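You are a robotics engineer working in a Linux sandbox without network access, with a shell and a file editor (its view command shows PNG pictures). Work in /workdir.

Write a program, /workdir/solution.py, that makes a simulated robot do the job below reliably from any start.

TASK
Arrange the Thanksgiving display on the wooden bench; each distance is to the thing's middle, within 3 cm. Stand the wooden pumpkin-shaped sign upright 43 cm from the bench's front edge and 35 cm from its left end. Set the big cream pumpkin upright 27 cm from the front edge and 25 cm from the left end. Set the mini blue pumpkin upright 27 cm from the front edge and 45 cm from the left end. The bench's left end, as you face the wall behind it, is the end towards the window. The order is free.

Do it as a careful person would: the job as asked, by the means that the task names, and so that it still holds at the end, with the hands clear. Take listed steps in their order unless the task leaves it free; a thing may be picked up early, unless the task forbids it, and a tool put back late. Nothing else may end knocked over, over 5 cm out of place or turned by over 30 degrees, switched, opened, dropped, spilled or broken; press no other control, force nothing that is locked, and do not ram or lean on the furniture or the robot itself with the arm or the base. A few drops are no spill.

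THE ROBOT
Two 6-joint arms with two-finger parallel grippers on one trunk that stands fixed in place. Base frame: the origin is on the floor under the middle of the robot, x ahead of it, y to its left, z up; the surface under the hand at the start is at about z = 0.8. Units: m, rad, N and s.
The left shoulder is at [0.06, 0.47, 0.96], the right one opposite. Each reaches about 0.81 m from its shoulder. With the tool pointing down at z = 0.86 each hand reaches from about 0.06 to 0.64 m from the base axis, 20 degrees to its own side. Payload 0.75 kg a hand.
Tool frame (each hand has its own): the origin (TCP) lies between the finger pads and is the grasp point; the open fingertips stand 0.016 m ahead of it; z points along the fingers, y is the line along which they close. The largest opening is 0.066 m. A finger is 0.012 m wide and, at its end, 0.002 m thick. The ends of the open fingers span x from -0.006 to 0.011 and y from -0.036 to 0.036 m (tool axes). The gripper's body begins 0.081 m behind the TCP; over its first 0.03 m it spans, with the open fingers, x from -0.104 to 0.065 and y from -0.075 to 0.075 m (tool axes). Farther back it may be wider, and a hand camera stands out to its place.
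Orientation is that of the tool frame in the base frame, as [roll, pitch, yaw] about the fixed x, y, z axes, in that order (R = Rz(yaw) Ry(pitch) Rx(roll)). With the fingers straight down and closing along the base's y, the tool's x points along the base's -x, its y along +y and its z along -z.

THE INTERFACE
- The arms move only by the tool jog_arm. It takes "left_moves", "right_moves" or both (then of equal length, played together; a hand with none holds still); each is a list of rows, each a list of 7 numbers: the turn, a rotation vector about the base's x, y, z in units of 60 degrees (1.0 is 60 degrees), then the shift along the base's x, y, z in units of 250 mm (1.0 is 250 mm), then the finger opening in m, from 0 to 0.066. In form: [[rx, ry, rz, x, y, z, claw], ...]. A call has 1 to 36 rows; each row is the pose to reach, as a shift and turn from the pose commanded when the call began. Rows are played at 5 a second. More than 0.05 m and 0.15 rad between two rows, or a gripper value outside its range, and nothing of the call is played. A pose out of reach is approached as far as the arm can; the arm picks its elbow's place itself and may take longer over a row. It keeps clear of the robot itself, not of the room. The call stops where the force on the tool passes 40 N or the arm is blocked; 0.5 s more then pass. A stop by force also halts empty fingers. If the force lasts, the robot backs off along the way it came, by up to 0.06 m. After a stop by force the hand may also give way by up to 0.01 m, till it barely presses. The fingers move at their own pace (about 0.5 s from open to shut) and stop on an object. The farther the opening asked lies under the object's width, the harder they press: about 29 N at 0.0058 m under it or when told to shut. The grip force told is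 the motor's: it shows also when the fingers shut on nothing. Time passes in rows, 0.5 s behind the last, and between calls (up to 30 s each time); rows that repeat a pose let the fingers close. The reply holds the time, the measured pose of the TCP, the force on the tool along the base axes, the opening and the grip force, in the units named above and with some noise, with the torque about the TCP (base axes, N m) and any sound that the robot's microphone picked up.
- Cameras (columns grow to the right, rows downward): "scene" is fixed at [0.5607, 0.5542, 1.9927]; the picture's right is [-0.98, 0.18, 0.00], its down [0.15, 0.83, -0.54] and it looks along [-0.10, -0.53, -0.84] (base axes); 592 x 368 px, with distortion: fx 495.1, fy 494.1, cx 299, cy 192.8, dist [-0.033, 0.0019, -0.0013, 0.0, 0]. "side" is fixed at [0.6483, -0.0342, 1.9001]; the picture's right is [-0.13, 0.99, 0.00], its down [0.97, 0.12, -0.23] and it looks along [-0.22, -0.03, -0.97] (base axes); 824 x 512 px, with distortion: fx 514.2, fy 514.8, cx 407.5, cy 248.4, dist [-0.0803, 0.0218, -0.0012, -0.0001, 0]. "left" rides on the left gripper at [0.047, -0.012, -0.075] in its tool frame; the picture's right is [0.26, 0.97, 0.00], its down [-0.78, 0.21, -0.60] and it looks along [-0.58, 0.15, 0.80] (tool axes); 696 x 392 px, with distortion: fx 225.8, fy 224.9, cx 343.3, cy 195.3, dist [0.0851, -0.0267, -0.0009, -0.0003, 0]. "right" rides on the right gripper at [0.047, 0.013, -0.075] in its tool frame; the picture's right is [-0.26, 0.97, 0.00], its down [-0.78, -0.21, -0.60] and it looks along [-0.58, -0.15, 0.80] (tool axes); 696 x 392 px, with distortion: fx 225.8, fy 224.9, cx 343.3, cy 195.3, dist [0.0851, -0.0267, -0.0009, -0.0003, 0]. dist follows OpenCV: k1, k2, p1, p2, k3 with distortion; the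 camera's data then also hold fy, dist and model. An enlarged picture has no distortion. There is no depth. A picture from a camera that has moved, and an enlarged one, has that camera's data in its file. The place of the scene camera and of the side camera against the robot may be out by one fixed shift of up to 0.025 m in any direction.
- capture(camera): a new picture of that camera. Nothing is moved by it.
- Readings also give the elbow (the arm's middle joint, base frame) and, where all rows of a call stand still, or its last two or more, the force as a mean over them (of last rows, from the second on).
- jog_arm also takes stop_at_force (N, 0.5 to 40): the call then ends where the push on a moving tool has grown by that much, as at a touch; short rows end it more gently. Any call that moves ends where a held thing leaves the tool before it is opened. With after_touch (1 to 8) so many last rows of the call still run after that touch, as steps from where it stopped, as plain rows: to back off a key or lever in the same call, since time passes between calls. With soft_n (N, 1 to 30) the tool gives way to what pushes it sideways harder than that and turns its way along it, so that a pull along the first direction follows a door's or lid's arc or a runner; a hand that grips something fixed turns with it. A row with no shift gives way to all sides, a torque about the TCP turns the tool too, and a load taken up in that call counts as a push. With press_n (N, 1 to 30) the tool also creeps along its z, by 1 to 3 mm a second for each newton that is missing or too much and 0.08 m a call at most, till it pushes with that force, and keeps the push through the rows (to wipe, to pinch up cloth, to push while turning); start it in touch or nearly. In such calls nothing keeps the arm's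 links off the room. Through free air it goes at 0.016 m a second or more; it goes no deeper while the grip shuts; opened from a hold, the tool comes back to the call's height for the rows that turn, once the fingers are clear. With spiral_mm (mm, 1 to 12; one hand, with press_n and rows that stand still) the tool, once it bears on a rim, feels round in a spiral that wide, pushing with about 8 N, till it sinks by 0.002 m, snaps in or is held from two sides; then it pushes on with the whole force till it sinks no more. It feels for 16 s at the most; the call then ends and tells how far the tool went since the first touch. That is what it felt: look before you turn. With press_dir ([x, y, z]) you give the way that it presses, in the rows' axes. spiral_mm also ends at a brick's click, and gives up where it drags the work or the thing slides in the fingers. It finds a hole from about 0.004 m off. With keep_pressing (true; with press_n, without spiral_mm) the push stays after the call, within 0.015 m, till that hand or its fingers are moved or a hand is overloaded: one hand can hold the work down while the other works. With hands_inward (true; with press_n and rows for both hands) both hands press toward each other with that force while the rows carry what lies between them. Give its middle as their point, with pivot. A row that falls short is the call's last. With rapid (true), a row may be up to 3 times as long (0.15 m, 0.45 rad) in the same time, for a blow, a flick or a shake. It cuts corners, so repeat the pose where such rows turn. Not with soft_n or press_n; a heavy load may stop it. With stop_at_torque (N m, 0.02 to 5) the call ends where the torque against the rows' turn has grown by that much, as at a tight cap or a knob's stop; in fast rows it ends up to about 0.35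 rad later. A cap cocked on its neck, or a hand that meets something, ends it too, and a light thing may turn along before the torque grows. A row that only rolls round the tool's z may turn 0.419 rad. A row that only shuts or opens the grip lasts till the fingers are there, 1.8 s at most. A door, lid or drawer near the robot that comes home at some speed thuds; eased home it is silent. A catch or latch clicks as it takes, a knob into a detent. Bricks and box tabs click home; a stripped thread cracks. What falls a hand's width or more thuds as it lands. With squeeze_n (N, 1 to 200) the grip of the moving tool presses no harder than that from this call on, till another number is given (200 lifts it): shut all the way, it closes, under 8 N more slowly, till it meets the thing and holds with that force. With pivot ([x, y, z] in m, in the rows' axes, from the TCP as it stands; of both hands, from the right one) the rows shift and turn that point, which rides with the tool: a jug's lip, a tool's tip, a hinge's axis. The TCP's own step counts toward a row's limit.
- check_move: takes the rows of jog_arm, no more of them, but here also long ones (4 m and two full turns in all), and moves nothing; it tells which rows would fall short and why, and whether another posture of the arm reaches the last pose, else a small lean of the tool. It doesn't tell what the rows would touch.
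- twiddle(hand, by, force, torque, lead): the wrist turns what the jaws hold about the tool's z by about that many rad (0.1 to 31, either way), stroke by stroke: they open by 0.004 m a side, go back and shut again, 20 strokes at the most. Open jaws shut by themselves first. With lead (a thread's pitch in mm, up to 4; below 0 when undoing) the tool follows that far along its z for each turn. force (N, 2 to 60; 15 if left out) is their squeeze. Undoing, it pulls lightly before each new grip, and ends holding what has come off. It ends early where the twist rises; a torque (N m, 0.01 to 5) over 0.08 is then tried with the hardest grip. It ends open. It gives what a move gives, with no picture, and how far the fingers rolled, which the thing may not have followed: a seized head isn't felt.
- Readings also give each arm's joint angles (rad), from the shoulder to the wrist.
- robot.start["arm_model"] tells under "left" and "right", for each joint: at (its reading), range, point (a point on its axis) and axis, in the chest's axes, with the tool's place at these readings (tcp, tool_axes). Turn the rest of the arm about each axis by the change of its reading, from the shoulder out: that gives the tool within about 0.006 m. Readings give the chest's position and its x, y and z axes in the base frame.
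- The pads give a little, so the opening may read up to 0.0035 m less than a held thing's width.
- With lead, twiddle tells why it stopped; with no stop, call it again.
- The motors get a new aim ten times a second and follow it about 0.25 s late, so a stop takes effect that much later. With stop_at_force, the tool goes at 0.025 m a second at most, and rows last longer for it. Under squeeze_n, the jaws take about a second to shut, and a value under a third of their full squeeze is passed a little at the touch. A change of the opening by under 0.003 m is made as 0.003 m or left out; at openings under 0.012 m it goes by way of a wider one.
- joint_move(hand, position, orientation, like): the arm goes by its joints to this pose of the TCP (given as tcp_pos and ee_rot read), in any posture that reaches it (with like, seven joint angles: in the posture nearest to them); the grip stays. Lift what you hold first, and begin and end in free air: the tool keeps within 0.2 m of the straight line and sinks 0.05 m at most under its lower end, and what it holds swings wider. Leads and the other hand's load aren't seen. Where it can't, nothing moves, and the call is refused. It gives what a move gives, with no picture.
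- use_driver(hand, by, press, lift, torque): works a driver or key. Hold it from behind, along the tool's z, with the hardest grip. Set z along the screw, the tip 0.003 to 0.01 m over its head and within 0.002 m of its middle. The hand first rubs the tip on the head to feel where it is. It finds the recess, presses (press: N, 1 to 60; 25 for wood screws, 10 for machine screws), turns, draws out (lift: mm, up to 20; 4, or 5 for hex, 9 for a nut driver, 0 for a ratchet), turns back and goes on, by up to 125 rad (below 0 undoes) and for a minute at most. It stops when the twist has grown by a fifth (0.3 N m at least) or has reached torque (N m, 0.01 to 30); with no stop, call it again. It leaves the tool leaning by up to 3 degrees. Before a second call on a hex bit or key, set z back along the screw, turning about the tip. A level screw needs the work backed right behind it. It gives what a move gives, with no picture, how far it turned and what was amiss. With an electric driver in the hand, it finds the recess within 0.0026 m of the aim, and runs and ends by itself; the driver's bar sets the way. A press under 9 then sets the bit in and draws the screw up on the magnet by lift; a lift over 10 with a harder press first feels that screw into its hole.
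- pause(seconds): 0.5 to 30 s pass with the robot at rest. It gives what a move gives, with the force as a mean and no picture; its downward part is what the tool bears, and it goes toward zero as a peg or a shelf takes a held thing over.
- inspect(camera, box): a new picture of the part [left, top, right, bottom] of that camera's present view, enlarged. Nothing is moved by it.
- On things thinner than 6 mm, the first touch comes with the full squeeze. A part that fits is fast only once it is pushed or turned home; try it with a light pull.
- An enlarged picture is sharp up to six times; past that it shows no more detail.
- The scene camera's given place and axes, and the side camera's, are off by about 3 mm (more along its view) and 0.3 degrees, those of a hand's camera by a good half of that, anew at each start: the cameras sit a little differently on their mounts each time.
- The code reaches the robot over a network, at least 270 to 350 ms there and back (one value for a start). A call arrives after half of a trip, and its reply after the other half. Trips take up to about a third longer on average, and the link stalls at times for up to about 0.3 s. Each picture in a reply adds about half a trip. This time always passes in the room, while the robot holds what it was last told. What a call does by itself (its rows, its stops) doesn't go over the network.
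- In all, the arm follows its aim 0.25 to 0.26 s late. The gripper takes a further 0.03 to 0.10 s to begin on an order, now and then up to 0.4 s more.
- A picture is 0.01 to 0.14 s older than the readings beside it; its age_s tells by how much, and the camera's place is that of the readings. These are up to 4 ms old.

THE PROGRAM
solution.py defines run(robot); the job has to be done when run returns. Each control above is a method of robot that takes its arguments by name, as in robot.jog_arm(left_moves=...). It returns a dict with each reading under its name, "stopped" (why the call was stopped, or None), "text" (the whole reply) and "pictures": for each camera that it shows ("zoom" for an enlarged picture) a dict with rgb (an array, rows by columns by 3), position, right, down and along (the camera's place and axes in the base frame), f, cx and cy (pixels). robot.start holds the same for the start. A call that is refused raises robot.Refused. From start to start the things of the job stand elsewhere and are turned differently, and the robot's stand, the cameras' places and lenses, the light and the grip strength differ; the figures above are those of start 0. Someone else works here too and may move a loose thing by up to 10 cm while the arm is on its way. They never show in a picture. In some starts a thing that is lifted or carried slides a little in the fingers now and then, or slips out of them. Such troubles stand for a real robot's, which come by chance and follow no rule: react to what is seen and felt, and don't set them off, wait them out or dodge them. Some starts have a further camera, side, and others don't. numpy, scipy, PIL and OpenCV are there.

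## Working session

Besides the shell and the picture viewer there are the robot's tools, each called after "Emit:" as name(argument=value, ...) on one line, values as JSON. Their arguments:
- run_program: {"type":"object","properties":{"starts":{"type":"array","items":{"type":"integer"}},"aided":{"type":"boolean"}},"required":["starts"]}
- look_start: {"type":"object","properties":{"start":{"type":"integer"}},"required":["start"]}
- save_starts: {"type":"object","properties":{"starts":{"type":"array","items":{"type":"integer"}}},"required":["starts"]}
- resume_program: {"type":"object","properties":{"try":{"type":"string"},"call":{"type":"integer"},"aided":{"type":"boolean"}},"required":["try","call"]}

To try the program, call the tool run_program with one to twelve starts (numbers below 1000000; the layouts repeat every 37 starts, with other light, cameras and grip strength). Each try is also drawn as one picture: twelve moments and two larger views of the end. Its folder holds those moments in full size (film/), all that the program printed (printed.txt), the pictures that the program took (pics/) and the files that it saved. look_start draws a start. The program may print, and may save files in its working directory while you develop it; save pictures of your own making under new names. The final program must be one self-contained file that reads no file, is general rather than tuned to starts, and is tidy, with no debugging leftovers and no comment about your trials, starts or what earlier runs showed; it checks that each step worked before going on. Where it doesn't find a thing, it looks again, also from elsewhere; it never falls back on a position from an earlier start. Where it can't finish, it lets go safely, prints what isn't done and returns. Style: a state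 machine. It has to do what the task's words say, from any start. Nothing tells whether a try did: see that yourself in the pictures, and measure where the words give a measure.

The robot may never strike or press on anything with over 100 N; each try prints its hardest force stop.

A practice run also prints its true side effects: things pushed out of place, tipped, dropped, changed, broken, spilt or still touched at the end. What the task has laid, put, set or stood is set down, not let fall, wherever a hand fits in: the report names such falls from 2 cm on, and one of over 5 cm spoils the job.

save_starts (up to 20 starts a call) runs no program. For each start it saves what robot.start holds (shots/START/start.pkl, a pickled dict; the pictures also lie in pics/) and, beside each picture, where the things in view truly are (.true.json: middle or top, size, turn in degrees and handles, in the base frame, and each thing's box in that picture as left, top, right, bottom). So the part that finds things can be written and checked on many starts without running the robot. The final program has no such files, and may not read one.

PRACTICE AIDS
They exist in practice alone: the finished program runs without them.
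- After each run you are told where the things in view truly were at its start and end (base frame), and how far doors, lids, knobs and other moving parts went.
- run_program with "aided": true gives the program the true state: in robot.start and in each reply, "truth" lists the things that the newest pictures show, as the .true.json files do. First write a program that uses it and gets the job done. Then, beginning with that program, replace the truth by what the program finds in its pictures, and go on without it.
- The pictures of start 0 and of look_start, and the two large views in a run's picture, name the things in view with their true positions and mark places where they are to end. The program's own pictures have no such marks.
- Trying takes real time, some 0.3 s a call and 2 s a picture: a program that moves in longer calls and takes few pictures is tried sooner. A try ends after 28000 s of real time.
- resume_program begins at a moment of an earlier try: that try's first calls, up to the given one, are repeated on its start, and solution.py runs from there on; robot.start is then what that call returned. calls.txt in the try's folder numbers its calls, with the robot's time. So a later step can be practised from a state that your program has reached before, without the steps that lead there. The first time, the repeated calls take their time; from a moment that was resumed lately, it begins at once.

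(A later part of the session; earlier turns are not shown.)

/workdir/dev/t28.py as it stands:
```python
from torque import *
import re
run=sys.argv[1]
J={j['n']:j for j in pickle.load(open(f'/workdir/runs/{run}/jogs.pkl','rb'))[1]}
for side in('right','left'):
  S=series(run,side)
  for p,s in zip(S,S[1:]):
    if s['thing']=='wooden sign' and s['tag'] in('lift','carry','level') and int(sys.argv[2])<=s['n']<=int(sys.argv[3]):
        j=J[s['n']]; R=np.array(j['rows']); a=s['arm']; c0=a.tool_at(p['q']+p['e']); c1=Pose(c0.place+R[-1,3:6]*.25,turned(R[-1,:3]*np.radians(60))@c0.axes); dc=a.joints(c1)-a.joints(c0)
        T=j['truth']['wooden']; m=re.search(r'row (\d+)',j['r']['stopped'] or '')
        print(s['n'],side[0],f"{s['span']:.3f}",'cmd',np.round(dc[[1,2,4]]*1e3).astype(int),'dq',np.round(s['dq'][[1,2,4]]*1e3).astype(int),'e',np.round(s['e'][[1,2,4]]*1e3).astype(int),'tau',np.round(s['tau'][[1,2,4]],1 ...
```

```bash
cd /workdir/dev && python3 sum.py 034 | cut -c1-200 | grep -v "cream " ; grep -n "PLAN" ../runs/034_start4031/printed.txt | head -5 | cut -c1-100; python3 t28.py 034_start4031 0 190 | head -70
```

```text
    wooden right RELAY 44 az 8>23 rel 8 D 0.487 yaw 15 w22 F16  z 1..16 dz -1..4 tilt 2/1 sup 0.41 0.50 slid 2 n18 
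    wooden left fin 20 az -27>-27 rel -40 D 0.553 yaw 13 w19 F19  z 7..17 dz 0..3 tilt 2/1 sup 0.40 0.25 slid 4 n14 
    mini right fin 63 az -10>-5 rel -10 D 0.518 yaw 5 w57 F15  z 10..17 dz 0..1 tilt 1/0 sup 0.63 0.40 slid 1 n7 
    wooden right fin 32 az 19>49 rel 20 D 0.559 yaw 30 w22 F27  z 13..25 dz -8..1 tilt 4/3 sup 0.49 0.35 slid 8 n13  UNSEEN
    mini right fin 54 az -0>-5 rel 0 D 0.444 yaw -5 w56 F12  z 13..16 dz 0..1 tilt 1/0 sup 0.64 0.40 slid 2 n5 
    wooden right RELAY 32 az 32>32 rel 33 D 0.541 yaw -0 w22 F24  z 2..14 dz 0..2 tilt 1/0 sup 0.42 0.65 slid 8 n23  FORCE
    wooden left fin 26 az -30>-20 rel -31 D 0.536 yaw 11 w22 F22  z 2..17 dz -1..1 tilt 2/0 sup 0.53 0.59 slid 9 n19  FORCE
    wooden left fin 32 az -42>-32 rel -45 D 0.541 yaw 12 w22 F16  z 6..20 dz -1..1 tilt 5/1 sup 0.34 0.62 slid 10 n18  FORCE
    wooden left fin 26 az -75>-60 rel -76 D 0.530 yaw 15 w22 F22  z 8..20 dz -1..1 tilt 6/2 sup 0.34 0.61 slid 5 n17  FORCE
    wooden left fin 26 az -23>-18 rel -31 D 0.538 yaw 13 w19 F17  z 1..8 dz -1..-1 tilt 1/1 sup 0.53 0.61 slid 3 n2 
    wooden left fin 32 az -49>-39 rel -57 D 0.538 yaw 18 w22 F21  z 1..26 dz -2..0 tilt 4/1 sup 0.24 0.50 slid 11 n19  FORCE INSECURE
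    wooden left fin 26 az -31>-26 rel -42 D 0.531 yaw 17 w22 F19  z 8..17 dz -1..-0 tilt 3/0 sup 0.51 0.59 slid 3 n7 
    mini right fin 54 az 20>30 rel 20 D 0.500 yaw 10 w57 F12  z 13..15 dz -1..1 tilt 1/0 sup 0.62 0.00 slid 1 n5 
    wooden right RELAY 38 az 35>35 rel 35 D 0.529 yaw -0 w22 F20  z 10..19 dz -1..1 tilt 2/1 sup 0.44 0.49 slid 2 n13 
    wooden left fin 26 az -44>-29 rel -42 D 0.559 yaw 14 w22 F21  z 0..15 dz -1..5 tilt 3/1 sup 0.40 0.44 slid 3 n18 
    mini right fin 63 az 10>5 rel 10 D 0.499 yaw -5 w56 F13  z 13..15 dz 0..1 tilt 0/0 sup 0.64 0.20 slid 1 n5 
    wooden right fin 32 az 19>44 rel 20 D 0.549 yaw 24 w22 F26  z 11..20 dz -6..2 tilt 3/2 sup 0.48 0.31 slid 2 n10 
    mini right fin 54 az -10>-5 rel -10 D 0.435 yaw 5 w54 F12  z 13..15 dz -1..0 tilt 1/0 sup 0.62 0.33 slid 2 n5 
    wooden right RELAY 26 az 31>6 rel 31 D 0.559 yaw -25 w22 F31  z 0..26 dz -1..3 tilt 3/1 sup 0.51 0.61 slid 7 n33  FORCE
    wooden right RELAY 26 az 41>16 rel 42 D 0.546 yaw -27 w22 F21  z 0..0 dz -1..0 tilt 1/1 sup 0.46 0.59 slid 3 n87 
    wooden right RELAY 20 az 60>75 rel 62 D 0.545 yaw 13 w20 F18  z 0..1 dz -1..1 tilt 1/1 sup 0.43 0.59 slid 5 n67 
    wooden right RELAY 26 az 54>69 rel 54 D 0.546 yaw 15 w23 F18  z 0..1 dz -1..1 tilt 1/1 sup 0.54 0.62 slid 6 n67 
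    wooden right RELAY 32 az 37>87 rel 33 D 0.554 yaw 54 w22 F26  z 0..0 dz -4..-0 tilt 1/1 sup 0.45 0.61 slid 4 n92  FORCE
    wooden right RELAY 32 az 26>76 rel 20 D 0.554 yaw 56 w22 F24  z 0..9 dz -4..-1 tilt 1/0 sup 0.47 0.61 slid 9 n75  FORCE
    wooden right RELAY 32 az 40>-270 rel 33 D 0.546 yaw 58 w22 F23  z 0..0 dz -4..-0 tilt 2/2 sup 0.41 0.55 slid 5 n77  FORCE
    wooden right RELAY 38 az 33>8 rel 21 D 0.562 yaw -13 w22 F26  z 0..0 dz -3..-1 tilt 1/1 sup 0.52 0.59 slid 3 n117 
    wooden right RELAY 32 az 57>57 rel 45 D 0.546 yaw 12 w21 F15  z 0..1 dz -3..-0 tilt 1/0 sup 0.39 0.56 slid 9 n57 
    wooden right RELAY 38 az 24>-1 rel 7 D 0.564 yaw -9 w22 F29  z 5..24 dz -1..3 tilt 3/2 sup 0.47 0.54 slid 10 n10  FORCE INSECURE
    wooden right RELAY 38 az 27>57 rel 7 D 0.554 yaw 50 w22 F22  z 0..11 dz -2..1 tilt 3/2 sup 0.45 0.52 slid 10 n18  FORCE INSECURE
    wooden right RELAY 38 az 13>-12 rel -7 D 0.561 yaw -5 w22 F32  z 8..17 dz -0..1 tilt 3/2 sup 0.42 0.53 slid 10 n24  FORCE
    mini right RELAY 72 az 50>50 rel 50 D 0.444 yaw -0 w56 F12  z 14..16 dz 0..0 tilt 1/1 sup 0.64 0.49 slid 2 n4 
    mini right RELAY 72 az 60>60 rel 60 D 0.407 yaw -0  F10   ENDS@approach MOVED
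    mini right RELAY 72 az 10>10 rel 10 D 0.384 yaw -0 w58 F8  z 11..16 dz 0..1 tilt 1/0 sup 0.65 0.54 slid 1 n4 
    mini right RELAY 72 az 20>20 rel 20 D 0.460 yaw 0 w56 F14  z 12..15 dz 0..1 tilt 2/1 sup 0.64 0.45 slid 2 n4 
    mini left RELAY 63 az -60>-60 rel -60 D 0.503 yaw 0 w55 F15  z 9..17 dz 0..0 tilt 0/0 sup 0.62 0.27 slid 3 n4 
13:PLAN cream pumpkin left final=True pitch 63 az -142>-102 rel 180 D 0.508 to [0.467 0.126] yaw 78
48:PLAN wooden sign right final=False pitch 26 az 31>6 rel 31 D 0.559 to [0.45 0.  ] yaw -25
123:PLAN wooden sign right final=False pitch 26 az 41>16 rel 42 D 0.546 to [0.45 0.  ] yaw -27
233:PLAN wooden sign right final=False pitch 20 az 60>75 rel 62 D 0.545 to [0.56 0.  ] yaw 13
322:PLAN wooden sign right final=False pitch 26 az 54>69 rel 54 D 0.546 to [0.56 0.  ] yaw 15
91 r 0.550 cmd [-33 -27  32] dq [ -1 -30  45] e [-48  -2  -2] tau [6.6 6.7 2.8] F17 z5 t3 
95 r 0.550 cmd [-20  -3   0] dq [-1 -6  0] e [-67   0  -2] tau [ 6.5 -0.9 -1.3] F31 z9 t3 
96 r 0.548 cmd [ 36  16 105] dq [-6 22 93] e [-25  -5   9] tau [ 3.7  0.8 -0.5] F10 z0 t1 
100 r 0.549 cmd [-18  -5  19] dq [-2 -9 27] e [-41  -1   1] tau [7.  6.9 2.8] F17 z1 t0 
104 r 0.549 cmd [  6 -13   6] dq [-1 -5  1] e [-34  -9   5] tau [ 5.2  1.4 -0.6] F13 z6 t1 
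108 r 0.548 cmd [  3 -13   7] dq [-1 13 -1] e [0 0 0] tau [-1.4 -1.9 -0.9] F7 z0 t1 STOP 3/6
112 r 0.556 cmd [-41 -64  37] dq [  4 -68  49] e [-46   5 -12] tau [6.7 5.7 2.1] F12 z17 t1 
161 r 0.556 cmd [-3 -4  0] dq [-9 -2 -5] e [-40   3  -7] tau [ 5.2 -0.6 -1.6] F25 z25 t2 
162 r 0.554 cmd [  0  26 -17] dq [  1  20 -11] e [-40  10 -14] tau [5.8 2.  0.1] F13 z18 t1 
163 r 0.556 cmd [-3 -4  0] dq [ -2 -16  -2] e [-41  22 -12] tau [ 3.9 -0.7 -1.4] F20 z27 t2 
164 r 0.550 cmd [  0  26 -17] dq [ -1  45 -24] e [-40   3  -6] tau [ 5.1  0.9 -0.4] F16 z12 t1 
165 r 0.552 cmd [-3 -4  0] dq [ -2 -12   2] e [-41  11  -7] tau [ 6.9  2.8 -0.1] F13 z18 t2 
166 r 0.548 cmd [  0  26 -17] dq [  0  32 -17] e [-41   6  -8] tau [ 5.3  0.6 -0.7] F18 z7 t1 
```

```bash
cd /workdir && sed -n 48,135p runs/034_start4031/printed.txt | cut -c1-200
```

```text
PLAN wooden sign right final=False pitch 26 az 31>6 rel 31 D 0.559 to [0.45 0.  ] yaw -25
74 147s approach R [ 0.299 -0.56   1.099] w56.1 F2 Fz1    
75 154s approach R [ 0.575 -0.099  1.097] w56.1 F3 Fz1    
78 158s approach R [ 0.578 -0.101  1.066] w56.1 F7 Fz1    
     ahead True 0.31 E [ 5 -3  0] [ 2.5  1.7 -1.8] est-true [-1  6  0] yaw 0 z -0/0 tilt 0/1 off [ 5.   8.  87.3]
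82 162s align R [ 0.603 -0.082  1.042] w56.1 F10 Fz2    
     ahead True 0.43 E [ 6 -2  0] [ 2.3  2.4 -3.5] est-true [-1  6  0] yaw 1 z -0/0 tilt 0/1 off [-1.2 -1.2 48.7]
84 165s align R [ 0.623 -0.074  1.033] w56.1 F10 Fz-2    
     ahead True 0.49 E [ 8 -2  1] [ 1.9  4.2 -4.5] est-true [0 6 0] yaw 1 z -0/0 tilt 0/1 off [ 1.  -0.5 23.8]
86 169s align R [ 0.644 -0.067  1.022] w56.1 F2 Fz0    
87 171s align R [ 0.641 -0.063  1.02 ] w56.1 F13 Fz-0    
88 173s align R [ 0.643 -0.065  1.024] w56.1 F3 Fz-1    
     ahead True 0.49 E [ 6 -4 -1] [ 0.5  5.6 -6.2] est-true [0 6 0] yaw 2 z -0/0 tilt 0/1 off [-0.8  1.7  1.8]
90 178s take R [ 0.643 -0.065  1.023] w22.0 F3 Fz0     [wooden [ 0.661 -0.088  0.922] y3 t1]
91 180s lift R [ 0.642 -0.065  1.028] w21.7 F17 Fz-11 eff0    [wooden [ 0.659 -0.086  0.927] y3 t3]
     load 0.56 0.69 E [ 6 -5 -2] [ 2.5  6.7 -6.3] est-true [-1  7  1] yaw -0 z 6/5 tilt 1/3 grip [-10  -1 221] slid 3 
95 184s carry R [ 0.644 -0.065  1.033] w21.7 F31 Fz-5 eff10    [wooden [ 0.661 -0.086  0.931] y3 t3]
96 187s carry R [ 0.627 -0.057  1.025] w21.7 F10 Fz-5 eff38    [wooden [ 0.643 -0.08   0.922] y-1 t1]
     load 0.56 0.61 E [ 7 -6 -1] [ 3.6  4.7 -6.2] est-true [ 0  5 -1] yaw 0 z -1/0 tilt 1/1 grip [-11  -1 224] slid 2 
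100 191s carry R [ 0.621 -0.051  1.027] w21.7 F17 Fz-11 eff38    [wooden [ 0.637 -0.076  0.923] y-1 t0]
     load 0.59 0.65 E [ 6 -7  0] [ 4.   4.3 -5.5] est-true [0 5 0] yaw 0 z 2/2 tilt 1/0 grip [-12   0 225] slid 3 
104 195s carry R [ 0.625 -0.055  1.031] w21.7 F13 Fz-6 eff40    [wooden [ 0.642 -0.079  0.928] y-1 t1]
     load 0.54 0.66 E [ 5 -6 -1] [ 4.3  4.1 -6. ] est-true [-1  5  1] yaw -0 z 6/5 tilt 0/1 grip [-12   0 224] slid 3 
108 198s carry R [ 0.624 -0.056  1.026] w21.7 F7 Fz3 eff40 stopped in row 3 (right hand): the force on the tool passed its limit at 40 N (the reading   [wooden [ 0.639 -0.08   0.922] y-1 t1]
     load 0.57 0.62 E [ 5 -5 -3] [ 4.   5.  -5.9] est-true [-1  5  0] yaw -0 z 0/0 tilt 1/0 grip [ -9   0 222] slid 3 
112 202s carry R [ 0.628 -0.056  1.042] w21.7 F12 Fz-10 eff40    [wooden [ 0.643 -0.08   0.939] y-1 t1]
     load 0.58 0.65 E [ 8 -5 -2] [ 4.5  4.3 -6.1] est-true [-1  5 -1] yaw -0 z 18/18 tilt 1/1 grip [ -7   1 222] slid 5 
118    pic side  [wooden [ 0.643 -0.08   0.941] y-1 t1]
     load 0.54 0.63 E [ 7 -6  0] [ 2.8  4.6 -6.4] est-true [0 5 0] yaw -1 z 19/19 tilt 2/1 grip [-11   1 223] slid 4 
     load 0.52 0.61 E [11 -3 -1] [ 4.1  4.8 -6.2] est-true [0 5 1] yaw -0 z 21/20 tilt 1/1 grip [ -6   1 221] slid 6 
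     load 0.51 0.61 E [ 8 -5  2] [ 3.   4.8 -6.1] est-true [1 5 1] yaw -1 z 21/20 tilt 2/1 grip [-13   0 222] slid 4 
125    pic right  [wooden [ 0.643 -0.079  0.943] y-1 t1]
     load 0.56 0.61 E [ 8 -4 -1] [ 3.7  6.4 -5.7] est-true [-1  6  2] yaw -1 z 23/21 tilt 1/1 grip [ -9   0 218] slid 6 
     load 0.53 0.63 E [ 8 -4  2] [ 3.9  4.5 -5.7] est-true [0 6 1] yaw -1 z 23/22 tilt 2/1 grip [-12  -1 221] slid 3 
     load 0.52 0.64 E [ 8 -3  0] [ 3.4  6.1 -5.8] est-true [-1  6  3] yaw -0 z 25/22 tilt 1/1 grip [ -9   0 217] slid 7 
134    pic right  [wooden [ 0.644 -0.079  0.945] y-1 t1]
     load 0.56 0.63 E [ 8 -4  3] [ 3.7  4.4 -5.5] est-true [0 6 2] yaw -1 z 25/23 tilt 2/1 grip [-11  -1 220] slid 4 
     load 0.55 0.65 E [ 7 -4  2] [ 2.1  4.8 -5.7] est-true [0 6 2] yaw -1 z 25/23 tilt 1/1 grip [-12  -1 219] slid 5 
     load 0.56 0.67 E [ 7 -4  3] [ 3.6  4.  -4.9] est-true [-1  7  2] yaw -1 z 26/24 tilt 1/1 grip [-11  -3 219] slid 4 
     load 0.57 0.69 E [ 6 -4  3] [ 3.5  3.5 -5.5] est-true [-1  6  3] yaw -1 z 27/24 tilt 1/1 grip [-12  -1 218] slid 5 
     load 0.57 0.70 E [ 5 -4  3] [ 3.2  3.6 -5.1] est-true [-1  6  3] yaw -1 z 27/24 tilt 1/1 grip [-12  -1 218] slid 6 
149    pic right  [wooden [ 0.644 -0.079  0.947] y-1 t1]
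     load 0.57 0.71 E [ 7 -5  4] [ 3.2  3.4 -4.4] est-true [-1  7  2] yaw -1 z 27/25 tilt 1/1 grip [-10  -4 218] slid 5 
     load 0.56 0.72 E [ 7 -5  4] [ 2.3  3.6 -4.8] est-true [-1  6  2] yaw -1 z 27/25 tilt 1/1 grip [-10  -2 218] slid 5 
     load 0.54 0.73 E [ 6 -5  4] [ 3.5  3.9 -4.6] est-true [-1  7  3] yaw -1 z 28/25 tilt 1/1 grip [-11  -3 218] slid 6 
     load 0.59 0.73 E [ 6 -5  3] [ 1.9  3.9 -5.1] est-true [-1  6  2] yaw -1 z 28/26 tilt 1/1 grip [-11  -2 218] slid 6 
161 236s carry R [ 0.628 -0.056  1.05 ] w21.7 F25 Fz-4 eff40   
162 238s carry R [ 0.627 -0.057  1.043] w21.7 F13 Fz-6 eff40    [wooden [ 0.642 -0.08   0.94 ] y-1 t1]
163 240s carry R [ 0.628 -0.056  1.052] w21.7 F20 Fz-2 eff40    [wooden [ 0.645 -0.078  0.949] y-1 t2]
164 242s carry R [ 0.626 -0.057  1.037] w21.7 F16 Fz-5 eff40    [wooden [ 0.642 -0.08   0.934] y-1 t1]
165 244s carry R [ 0.626 -0.055  1.043] w21.7 F13 Fz-9 eff40    [wooden [ 0.643 -0.078  0.94 ] y-1 t2]
166 246s carry R [ 0.625 -0.057  1.032] w21.7 F18 Fz-5 eff40    [wooden [ 0.641 -0.081  0.929] y-1 t1]
     load 0.52 0.66 E [ 5 -5  0] [ 2.6  4.3 -5.6] est-true [0 6 1] yaw -0 z 8/7 tilt 1/1 grip [-12   0 224] slid 3 
     load 0.54 0.66 E [ 6 -4 -3] [ 3.9  5.4 -5.9] est-true [-1  6  1] yaw -0 z 8/7 tilt 0/1 grip [ -9   0 221] slid 4 
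     load 0.52 0.66 E [ 6 -6  0] [ 4.2  4.1 -6. ] est-true [-1  5  1] yaw -0 z 8/7 tilt 1/1 grip [-11   0 224] slid 3 
     load 0.55 0.67 E [ 6 -5 -2] [ 4.3  4.8 -5.9] est-true [-1  5  0] yaw -0 z 8/8 tilt 0/1 grip [ -9   0 222] slid 3 
     load 0.53 0.67 E [ 6 -7  0] [ 4.3  4.6 -5.8] est-true [0 5 0] yaw -0 z 8/8 tilt 1/1 grip [-11  -1 224] slid 2 
     load 0.53 0.67 E [ 6 -7  0] [ 3.8  4.6 -5.9] est-true [0 5 0] yaw -0 z 8/8 tilt 1/1 grip [-11   0 223] slid 3 
     load 0.55 0.67 E [ 5 -7  0] [ 4.   4.6 -5.6] est-true [0 5 0] yaw -0 z 9/8 tilt 1/1 grip [-11  -1 223] slid 2 
188    pic right  [wooden [ 0.64  -0.081  0.931] y-1 t1]
     load 0.55 0.67 E [ 5 -6  0] [ 4.3  4.  -5.8] est-true [0 5 0] yaw -0 z 9/9 tilt 1/1 grip [-11   0 223] slid 2 
     load 0.55 0.66 E [ 5 -7  0] [ 4.1  4.2 -5.5] est-true [0 5 0] yaw -0 z 9/9 tilt 1/1 grip [-11  -1 223] slid 2 
     load 0.53 0.67 E [ 5 -6  0] [ 4.1  4.  -5.6] est-true [0 5 1] yaw -0 z 10/9 tilt 1/1 grip [-11   0 222] slid 2 
     load 0.53 0.67 E [ 5 -7  0] [ 4.1  4.2 -5.6] est-true [0 5 0] yaw -0 z 10/10 tilt 1/1 grip [-11  -1 222] slid 2 
     find 0.67 E [ 5 -6  0] [ 4.3  4.1 -5.9] est-true [0 5 0] yaw -0 z 10/10 tilt 1/1 lean [-0.7  0.4] grip [-12   0 222]
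203 274s set_down R [ 0.622 -0.057  1.029] w21.7 F17 Fz-11 eff40    [wooden [ 0.638 -0.08   0.926] y-1 t1]
204 276s set_down R [ 0.626 -0.058  1.027] w21.7 F13 Fz-5 eff40    [wooden [ 0.643 -0.081  0.924] y-2 t1]
     load 0.55 0.65 E [ 5 -6 -1] [ 5.1  3.4 -6.6] est-true [-1  6  0] yaw 0 z 2/2 tilt 0/1 grip [-12   0 224] slid 3 
208 279s set_down R [ 0.626 -0.058  1.026] w21.7 F19 Fz-3     [wooden [ 0.644 -0.082  0.922] y-2 t1]
209 282s release R [ 0.627 -0.058  1.028] w55.8 F9 Fz-4    
210 287s withdraw R [ 0.549 -0.09   1.083] w55.8 F11 Fz1    
211 289s rise R [ 0.549 -0.09   1.1  ] w55.8 F2 Fz-0    
212 296s park R [ 0.299 -0.557  1.104] w55.8 F4 Fz3    
     look False c  [-1  6  0] yaw -2 | w  [-1  6  0] yaw 0 | m  [-2  4  0] yaw -7
     study wooden sign 0.53 est-true [-1  6  0] yaw 0 z 0/0 tilt 0/1
PLAN wooden sign right final=False pitch 26 az 41>16 rel 42 D 0.546 to [0.45 0.  ] yaw -27
217 307s approach R [ 0.299 -0.558  1.103] w55.8 F2 Fz2    
218 315s approach R [ 0.566 -0.105  1.099] w55.8 F10 Fz4    
221 318s approach R [ 0.566 -0.109  1.062] w55.8 F11 Fz3    
     ahead True 0.32 E [10  0  3] [ 2.7  2.4 -3.2] est-true [-1  6  0] yaw 0 z -0/0 tilt 0/1 off [ 3.   8.5 85.4]
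225 323s align R [ 0.588 -0.088  1.04 ] w55.8 F6 Fz1    
     ahead True 0.51 E [11 -1  3] [ 3.6  3.5 -3.9] est-true [-1  6  0] yaw 1 z -0/0 tilt 0/1 off [-1.2  1.5 49.1]
227 326s align R [ 0.605 -0.073  1.028] w55.8 F7 Fz-3    
     ahead True 0.50 E [11 -1  2] [ 3.7  4.5 -4.2] est-true [-1  6  0] yaw 1 z -0/0 tilt 0/1 off [-2.  -1.4 23.1]
229 329s align R [ 0.622 -0.061  1.024] w55.8 F12 Fz-2    
230 331s align R [ 0.625 -0.062  1.022] w55.8 F11 Fz2    
     ahead True 0.56 E [10 -3  2] [ 5.   4.3 -1.6] est-true [-1  6  0] yaw -0 z -0/0 tilt 0/1 off [-0.7  3.   1.4]
232 334s take R [ 0.624 -0.06   1.018] w55.8 F5 Fz-0    
```

```bash
cd /workdir && ls && ls keep && rm -r src && cp -r keep/src_030 src && cp keep/v2.py solution.py && md5sum solution.py keep/v2.py && sed -i 's/^STRESS *= *True/STRESS = False/' dev/trace.py && grep -n "STRESS\b" dev/trace.py | head; wc solution.py
```

```text
__pycache__
dev
keep
mont.py
pics
runs
shots
solution.py
src
start0
tab.py
src_024
src_028
src_029
src_030
src_v1
trace024.py
v1.py
v2.py
edb0fd52428130cc27010c83fb405eaf  solution.py
edb0fd52428130cc27010c83fb405eaf  keep/v2.py
95:STRESS = False
96:if STRESS:
 1477  8204 70952 solution.py
```

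```bash
cd /workdir && sed -n 1,420p solution.py
```

```text
"""Arranges the Thanksgiving display: a wooden sign and two pumpkins on the bench.

The bench's edges and the three things are found by fitting their outlines in the
pictures. Each thing is then picked up under the hand camera's guidance, carried low
over the bench, set down by feel and measured again. A thing that one arm cannot bring
all the way is set down in between for the other arm. `Job` is the state machine.
"""
from dataclasses import dataclass, field, replace
from operator import itemgetter

import cv2
import numpy as np
from scipy.spatial.transform import Rotation, Slerp

# Where each thing's middle belongs: metres from the bench's front edge and its left end.
PLACES = {
    "cream pumpkin": (0.27, 0.25),
    "wooden sign": (0.43, 0.35),
    "mini pumpkin": (0.27, 0.45),
}
TOLERANCE = 0.03
TOP = 0.8  # height of the bench top
CLEAR_HEIGHT = 1.1  # a hand this high passes over everything in the working area
OPEN = 0.066  # largest opening of the fingers
UP = np.array([0.0, 0.0, 1.0])


# ---------------------------------------------------------------------------- geometry

def unit(v):
    return v / np.maximum(np.linalg.norm(v, axis=-1, keepdims=True), 1e-12)


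def wrap(angle):
    return (angle + np.pi) % (2 * np.pi) - np.pi


def ramp(value, low, high):
    return np.clip((value - low) / (high - low), 0, 1)


def turned(vector):
    return Rotation.from_rotvec(vector).as_matrix()


def aimed(azimuth, dip):
    """Axes whose x points to the azimuth and dips below level, and whose y stays level."""
    a, d = np.broadcast_arrays(azimuth, dip)
    x = np.stack([np.cos(a) * np.cos(d), np.sin(a) * np.cos(d), -np.sin(d)], -1)
    y = np.stack([-np.sin(a), np.cos(a), 0 * a], -1)
    return np.stack([x, y, np.cross(x, y)], -1)


def grid(*axes):
    return np.stack(np.meshgrid(*axes, indexing="ij"), -1).reshape(-1, len(axes))


@dataclass
class Pose:
    """A place and its axes (as columns); both may carry leading batch dimensions."""
    place: np.ndarray
    axes: np.ndarray

    @staticmethod
    def standing(x, y, yaw):
        x, y, yaw = np.broadcast_arrays(x, y, yaw)
        return Pose(np.stack([x, y, np.full(x.shape, TOP)], -1), aimed(yaw, 0.0))

    @staticmethod
    def pointing(place, azimuth, pitch):
        """A tool pose with the fingers pitched down from level and closing level."""
        axes = aimed(np.radians(azimuth), np.radians(pitch + 90))
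        return Pose(place + 0 * axes[..., 0], axes)

    def __getitem__(self, index):
        return Pose(self.place[index], self.axes[index])

    def __matmul__(self, other):
        return Pose(self.place + (self.axes @ other.place[..., None])[..., 0], self.axes @ other.axes)

    def inverse(self):
        axes = np.swapaxes(self.axes, -1, -2)
        return Pose(-(axes @ self.place[..., None])[..., 0], axes)

    def outer(self, points):
        return self.place[..., None, :] + points @ np.swapaxes(self.axes, -1, -2)

    def inner(self, points):
        return (points - self.place) @ self.axes

    def shifted(self, shift):
        return Pose(self.place + shift, self.axes)

    def backed(self, distance):
        return self.shifted(-distance * self.axes[..., 2])

    def upright(self):
        """Standing on the bench, at the same spot and with the same heading."""
        return Pose.standing(self.place[0], self.place[1], self.yaw)

    def towards(self, other, count):
        """Evenly spaced poses from this one to the other."""
        t = np.linspace(0, 1, count)
        ends = Rotation.from_matrix(np.array([self.axes, other.axes]))
        return Pose(self.place + t[:, None] * (other.place - self.place), Slerp([0, 1], ends)(t).as_matrix())

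    @property
    def yaw(self):
        return np.arctan2(self.axes[..., 1, 0], self.axes[..., 0, 0])

    @property
    def tilt(self):
        return np.arccos(np.clip(self.axes[..., 2, 2], -1, 1))


def tube(nodes):
    """Points on circles around a chain of (x, y, z, radius) nodes."""
    nodes = np.array(nodes)
    along = unit(np.gradient(nodes[:, :3], axis=0))
    first = unit(np.cross(along, [0.1, 1.0, 0.0]))
    second = np.cross(along, first)
    angle = np.linspace(0, 2 * np.pi, 24, endpoint=False)[:, None, None]
    return (nodes[:, :3] + nodes[:, 3:] * (np.cos(angle) * first + np.sin(angle) * second)).reshape(-1, 3)


def distance_to_balls(points, balls):
    return (np.linalg.norm(points[..., None, :] - balls[:, :3], axis=-1) - balls[:, 3]).min(-1)


def rounded_box(a, b, radius):
    """Signed distance to a rounded rectangle, given the excess over its core on both axes."""
    return np.hypot(np.maximum(a, 0), np.maximum(b, 0)) + np.minimum(np.maximum(a, b), 0) - radius


# ------------------------------------------------------------------------------ shapes
# Each shape has its origin under its middle. Its contours name the picture channel that
# is higher inside of them than outside.

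@dataclass
class Grips:
    """The ways to take a thing, in its own axes, and how the fingers work on it."""
    tools: Pose
    costs: np.ndarray
    wide: float  # opening on the way in
    tight: float  # opening asked for when holding
    held: tuple  # range of openings that show it is between the fingers


class Pumpkin:
    """A ring of lobes with a stem that leans or curls towards x."""
    shows_heading = False
    least_colouring = 0.0
    leg = 0.06  # it is measured again each time that it has been carried this far

    def __init__(self, ring, lobe, half, stem, colour, mass):
        self.ring, self.lobe, self.half, self.colour, self.mass = ring, lobe, half, colour, mass
        self.stem = np.array(stem)
        self.middle = np.array([0.0, 0.0, half])
        self.mark, self.mark_radius = self.middle, (ring + lobe + half) / 2
        up, around = grid(np.radians(np.arange(-90, 91, 10)), np.radians(np.arange(0, 360, 8))).T
        radius = ring + lobe * np.cos(up)
        body = np.c_[radius * np.cos(around), radius * np.sin(around), half * (1 + np.sin(up))]
        self.skin = body[::11]
        self.body, self.extent = body, 1.5 * (ring + lobe)
        self.by_stem = 2 * (ring + lobe) > OPEN
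        self.heading_doubt = 2 * self.by_stem
        self.grips = self.stem_grips() if self.by_stem else self.body_grips()

    def body_grips(self):
        azimuth, pitch = grid(np.arange(0, 360, 10), np.arange(45, 91, 9)).T
        tools = Pose.pointing(self.middle + 0.004 * UP, azimuth, pitch)
        return Grips(tools, ((pitch - 72) / 25) ** 2, OPEN, 0.04, (0.046, 0.063))

    def stem_grips(self):
        """The fingers close across the stem's curl, above its tapered foot."""
        side, skew, pitch = grid([0, 180], np.arange(-30, 31, 10), np.arange(45, 91, 9)).T
        tools = Pose.pointing(np.array([0.0075, 0.0, 0.099]), side + skew, pitch).backed(0.006)
        costs = ((pitch - 66) / 25) ** 2 + (skew / 22) ** 2 + 0.4 * (side == 0)
        return Grips(tools, costs, 0.044, 0.0, (0.004, 0.024))

    def body_distance(self, points):
        core = self.ring + self.lobe - self.half
        return rounded_box(np.hypot(points[..., 0], points[..., 1]) - core,
                           np.abs(points[..., 2] - self.half), self.half)

    def distance(self, points):
        return np.minimum(self.body_distance(points), distance_to_balls(points, self.stem))

    def headings(self, last):
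        """Headings worth trying, given the last known pose, if any."""
        return [last.yaw if last else 0.0]

    def ornament(self, view, pose):
        return 0.0

    def contours(self, view, pose, reach):
        """The outlines to look for, as (points, outward picture directions, channel)."""
        found = [(*contour(view, pose, self.body, 60), self.colour + " edge")]
        if self.by_stem and view.scale(pose.place) > 1000 and reach < 0.005:
            points, outward = flanks(view, pose, self.stem, 16)
            front = unhidden(view, pose.outer(points), [(self.body_distance, pose)], 0)
            found.append((points[front], outward[front], "dark edge"))
        return found


class Sign:
    """A pumpkin-shaped slab along x, with a twine stem and a spray of leaves on its -y face."""
    colour, by_stem, shows_heading = "twine", True, True
    extent, heading_doubt, mass = 0.17, 1, 0.55
    least_colouring = 0.25  # only its stem in the air shows that it is standing
    leg = 0.022  # if it slides onto the bench, it is not dragged far enough to topple
    half_thickness = 0.019
    rim = np.array([(0.05, 0.2), (0.07, 0.198), (0.09, 0.192), (0.11, 0.18), (0.127, 0.16), (0.137, 0.135),
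                    (0.14, 0.1), (0.139, 0.07), (0.134, 0.045), (0.123, 0.025), (0.11, 0.012), (0.095, 0.003),
                    (0.08, 0.0)])
    stem = np.array([(0.0, 0.0, 0.198, 0.0122), (-0.016, 0.0, 0.239, 0.0122)])
    spray = np.array([(0.03, -0.033, 0.185, 0.018), (0.06, -0.022, 0.2, 0.014), (0.085, -0.022, 0.2, 0.014)])
    middle = np.array([0.0, -0.012, 0.12])
    mark, mark_radius = stem[:, :3].mean(0), 0.016

    def __init__(self):
        rim = np.vstack([self.rim, self.rim * [-1, 1]])
        faces = [np.insert(rim, 1, side * self.half_thickness, axis=1) for side in (-1, 1)]
        self.skin = np.vstack(faces + [face * [0.5, 1, 1] for face in faces] + [self.spray[:, :3] - [0, 0.012, 0]])
        self.faces, self.twine = faces, tube(self.stem)
        self.grips = self.stem_grips()

    def stem_grips(self):
        """The fingers close square to the leaning stem, so that they do not tip the sign."""
        side, skew, pitch = grid([0, 180], np.arange(-65, 66, 10), np.arange(20, 81, 6)).T
        foot, tip = self.stem[:, :3]
        level = Pose.pointing(foot + 0.6 * (tip - foot), side + skew, pitch)
        z = level.axes[..., 2]
        y = unit(np.cross(tip - foot, z))
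        roll = np.arccos(np.clip((y * level.axes[..., 1]).sum(-1), -1, 1))
        tools = Pose(level.place, np.stack([np.cross(y, z), y, z], -1))
        costs = ((pitch - 40) / 25) ** 2 + (roll / 0.4) ** 4
        return Grips(tools[roll < 0.5], costs[roll < 0.5], 0.056, 0.0155, (0.0165, 0.032))

    def body_distance(self, points):
        profile = rounded_box(np.abs(points[..., 0]) - 0.075, np.abs(points[..., 2] - 0.1) - 0.035, 0.065)
        return rounded_box(profile, np.abs(points[..., 1]) - self.half_thickness, 0)

    def distance(self, points):
        return np.minimum(self.body_distance(points), distance_to_balls(points, np.vstack([self.stem, self.spray])))

    def headings(self, last):
        """Front and back look alike, so a known sign is not taken to be reversed."""
        return last.yaw + np.radians(np.arange(-80, 81, 20)) if last else np.radians(np.arange(0, 360, 20))

    def ornament(self, view, pose):
        """How well the blue leaf shows where it belongs, which tells front from back."""
        return view.blob_scores("blue", pose.outer(self.spray[1:, :3]), 0.012).max()

    def contours(self, view, pose, reach):
        """The outlines to look for, as (points, outward picture directions, channel)."""
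        facing = unit(pose.inner(view.camera.place - 0.1 * UP))[1]
        found = [(*contour(view, pose, self.twine, 40), "twine edge")]
        slab = [(*contour(view, pose, np.vstack(self.faces), 90), "any edge")]
        if abs(facing) > 0.4:
            slab.append((*contour(view, pose, self.faces[int(facing > 0)], 70), "dark edge"))
        for points, outward, channel in slab:
            bare = distance_to_balls(points, np.vstack([self.stem, self.spray])) > 0.012
            if abs(facing) < min(0.4, 0.08 + 15 * reach):  # seen this flat, the near face's edges are unclear
                bare &= np.sign(facing) * points[:, 1] < 0.9 * self.half_thickness
            found.append((points[bare], outward[bare], channel))
        return found


SHAPES = {
    "cream pumpkin": Pumpkin(0.025, 0.0365, 0.043, colour="cream", mass=0.28, stem=[
        (0.0, 0.0, 0.079, 0.0095), (0.005, 0.0, 0.096, 0.006), (0.014, -0.001, 0.104, 0.0043),
        (0.025, -0.001, 0.107, 0.0035), (0.033, 0.001, 0.102, 0.0027)]),
    "wooden sign": Sign(),
    "mini pumpkin": Pumpkin(0.011, 0.0175, 0.0235, colour="blue", mass=0.05, stem=[
        (0.0, 0.0, 0.043, 0.005), (0.004, 0.0, 0.057, 0.0035)]),
}


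@dataclass
class Thing:
    name: str
    shape: object
    pose: Pose = None  # where it was last seen standing
    seen: bool = False
    goal: np.ndarray = None
    plans: list = field(default_factory=list)  # all that were begun for it

    @property
    def miss(self):
        """How far its middle is from where it belongs."""
        return np.linalg.norm(self.pose.outer(self.shape.middle[None])[0, :2] - self.goal[:2])

    def at_goal(self, yaw):
        centred = Pose.standing(self.goal[0], self.goal[1], yaw)
        return centred.shifted(-centred.axes @ (self.shape.middle * [1, 1, 0]))


# -------------------------------------------------------------------------------- arms

class Link:
    """The robot together with its latest readings."""

    def __init__(self, robot):
        self.robot = robot
        self.reading = robot.start

    def jog(self, side, rows):
        """Plays the rows; false if they were refused."""
        try:
            self.reading = self.robot.jog_arm(**{side + "_moves": rows.tolist()})
        except self.robot.Refused:
            return False
        return True

    def picture(self, camera):
        return self.robot.capture(camera=camera)["pictures"][camera]

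    def enlargement(self, camera, box):
        """The enlarged picture, or None if it was refused."""
        try:
            return self.robot.inspect(camera=camera, box=[int(value) for value in box])["pictures"]["zoom"]
        except self.robot.Refused:
            return None


# Balls (x, y, z, radius) that fill the gripper's body and its camera, in the tool's axes.
GRIPPER = np.array([(0.0, -0.05, -0.105, 0.03), (0.0, 0.0, -0.105, 0.03), (0.0, 0.05, -0.105, 0.03),
                    (-0.04, 0.0, -0.11, 0.03), (-0.078, 0.0, -0.108, 0.036), (0.05, 0.0, -0.085, 0.02),
                    (0.0, 0.0, -0.15, 0.045), (0.0, 0.0, -0.2, 0.045)])


def hand_balls(opening):
    """Balls that fill the fingers and the gripper."""
    finger = [(0.002, 0.002, 0.011, 0.006), (0.002, 0.005, -0.002, 0.009), (0.001, 0.01, -0.02, 0.014),
              (0.002, 0.017, -0.045, 0.021), (0.002, 0.02, -0.07, 0.024)]
    return np.vstack([[(x, side * (opening / 2 + y), z, r) for x, y, z, r in finger for side in (-1, 1)], GRIPPER])


class Arm:
    """One arm. Its joints sag and stick, so every aim leads the wanted joint angles.

    Angles here are geometric: azimuth, upper arm dip, elbow bend, then roll, pitch, roll.
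    """
    UPPER, FORE, HAND = 0.306, 0.3, 0.2
    FRICTION = np.array([0.003, 0.0185, 0.007, 0.0033, 0.0037, 0.0035])  # lag of each joint, rad
    SAG = 0.04  # rad at the shoulder for each metre of reach
    LOAD_SAG, LOAD_FRICTION = 0.055, 0.7  # sag, and share of friction, that each kilogram adds
    TO_WRIST = np.array([[0.0, 0.0, -1.0], [0.0, 1.0, 0.0], [1.0, 0.0, 0.0]])

    def __init__(self, link, side):
        self.link, self.side = link, side
        self.outward = 1 if side == "left" else -1
        self.shoulder = np.array(link.reading["chest position"]) + [0.06, 0.47 * self.outward, 0.0]
        self.rest = Pose.pointing(np.array([0.3, 0.56 * self.outward, CLEAR_HEIGHT]), 0, 90)
        self.claw = OPEN
        self.load = 0.0  # kg in the hand
        self.sag = self.SAG  # the sag that the present aim allows for

    @property
    def tool(self):
        reading = self.link.reading
        return Pose(np.array(reading[self.side + "_tcp_pos"]),
                    Rotation.from_euler("xyz", reading[self.side + "_ee_rot"]).as_matrix())

    @property
    def opening(self):
        return self.link.reading[self.side + "_grip_width"]

    def wrist(self, tool):
        return tool.backed(self.HAND).place - self.shoulder

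    def span(self, tool):
        return np.linalg.norm(self.wrist(tool), axis=-1)

    def joints(self, tool):
        wrist, span = self.wrist(tool), self.span(tool)
        upper, fore = self.UPPER, self.FORE
        azimuth = np.arctan2(wrist[..., 1], wrist[..., 0])
        dip = -np.arcsin(wrist[..., 2] / span)
        dip -= np.arccos(np.clip((upper ** 2 + span ** 2 - fore ** 2) / (2 * upper * span), -1, 1))
        bend = np.arccos(np.clip((span ** 2 - upper ** 2 - fore ** 2) / (2 * upper * fore), -1, 1))
        m = np.swapaxes(aimed(azimuth, dip + bend), -1, -2) @ tool.axes @ self.TO_WRIST
        return np.stack([azimuth, dip, bend, np.arctan2(m[..., 1, 0], -m[..., 2, 0]),
                         np.arccos(np.clip(m[..., 0, 0], -1, 1)), np.arctan2(m[..., 0, 1], m[..., 0, 2])], -1)

    def elbow(self, joints):
        return self.shoulder + self.UPPER * aimed(joints[..., 0], joints[..., 1])[..., 0]

    def tool_at(self, joints):
        fore = aimed(joints[..., 0], joints[..., 1] + joints[..., 2])
        hand = fore @ Rotation.from_euler("XYX", joints[..., 3:]).as_matrix()
        return Pose(self.elbow(joints) + self.FORE * fore[..., 0] + self.HAND * hand[..., 0], hand @ self.TO_WRIST.T)

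    def strain(self, tool):
        """How awkward the poses are; infinite if out of reach or near a joint's limit."""
        q, span = self.joints(tool), self.span(tool)
        roll = np.maximum(np.abs(q[..., 3]) + 1.0, np.abs(q[..., 5]))
        fine = (span > 0.22) & (span < 0.585) & (q[..., 1] < -0.18) & (roll < 2.9)
        fine &= (q[..., 4] > 0.2) & (q[..., 4] < 2.12)
        cost = 6 * ramp(span, 0.47, 0.585) ** 4 + 8 * ramp(span, 0.565, 0.585) ** 2 + 0.1 * q[..., 3] ** 2
        cost += 2 * ramp(-q[..., 4], -0.5, -0.2) ** 2 + ramp(q[..., 4], 1.9, 2.12) + ramp(roll, 2.2, 2.9)
        return np.where(fine, cost, np.inf)

    def balls(self, tool, opening=OPEN):
        """Centres and radii of balls that fill the hand and the forearm."""
        hand = hand_balls(opening)
        elbow = self.elbow(self.joints(tool))[..., None, :]
        wrist = tool.backed(self.HAND).place[..., None, :]
        forearm = wrist + np.linspace(0.2, 1, 5)[:, None] * (elbow - wrist)
        return np.concatenate([tool.outer(hand[:, :3]), forearm], -2), np.r_[hand[:, 3], [0.04] * 5]

    def jog(self, rows):
        """True if the rows were played to their end. A stop resets the aim to where the hand is."""
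        taken = self.link.jog(self.side, rows)
        if taken and self.link.reading["stopped"]:
            self.sag = 0.0
            return False
        return taken
```

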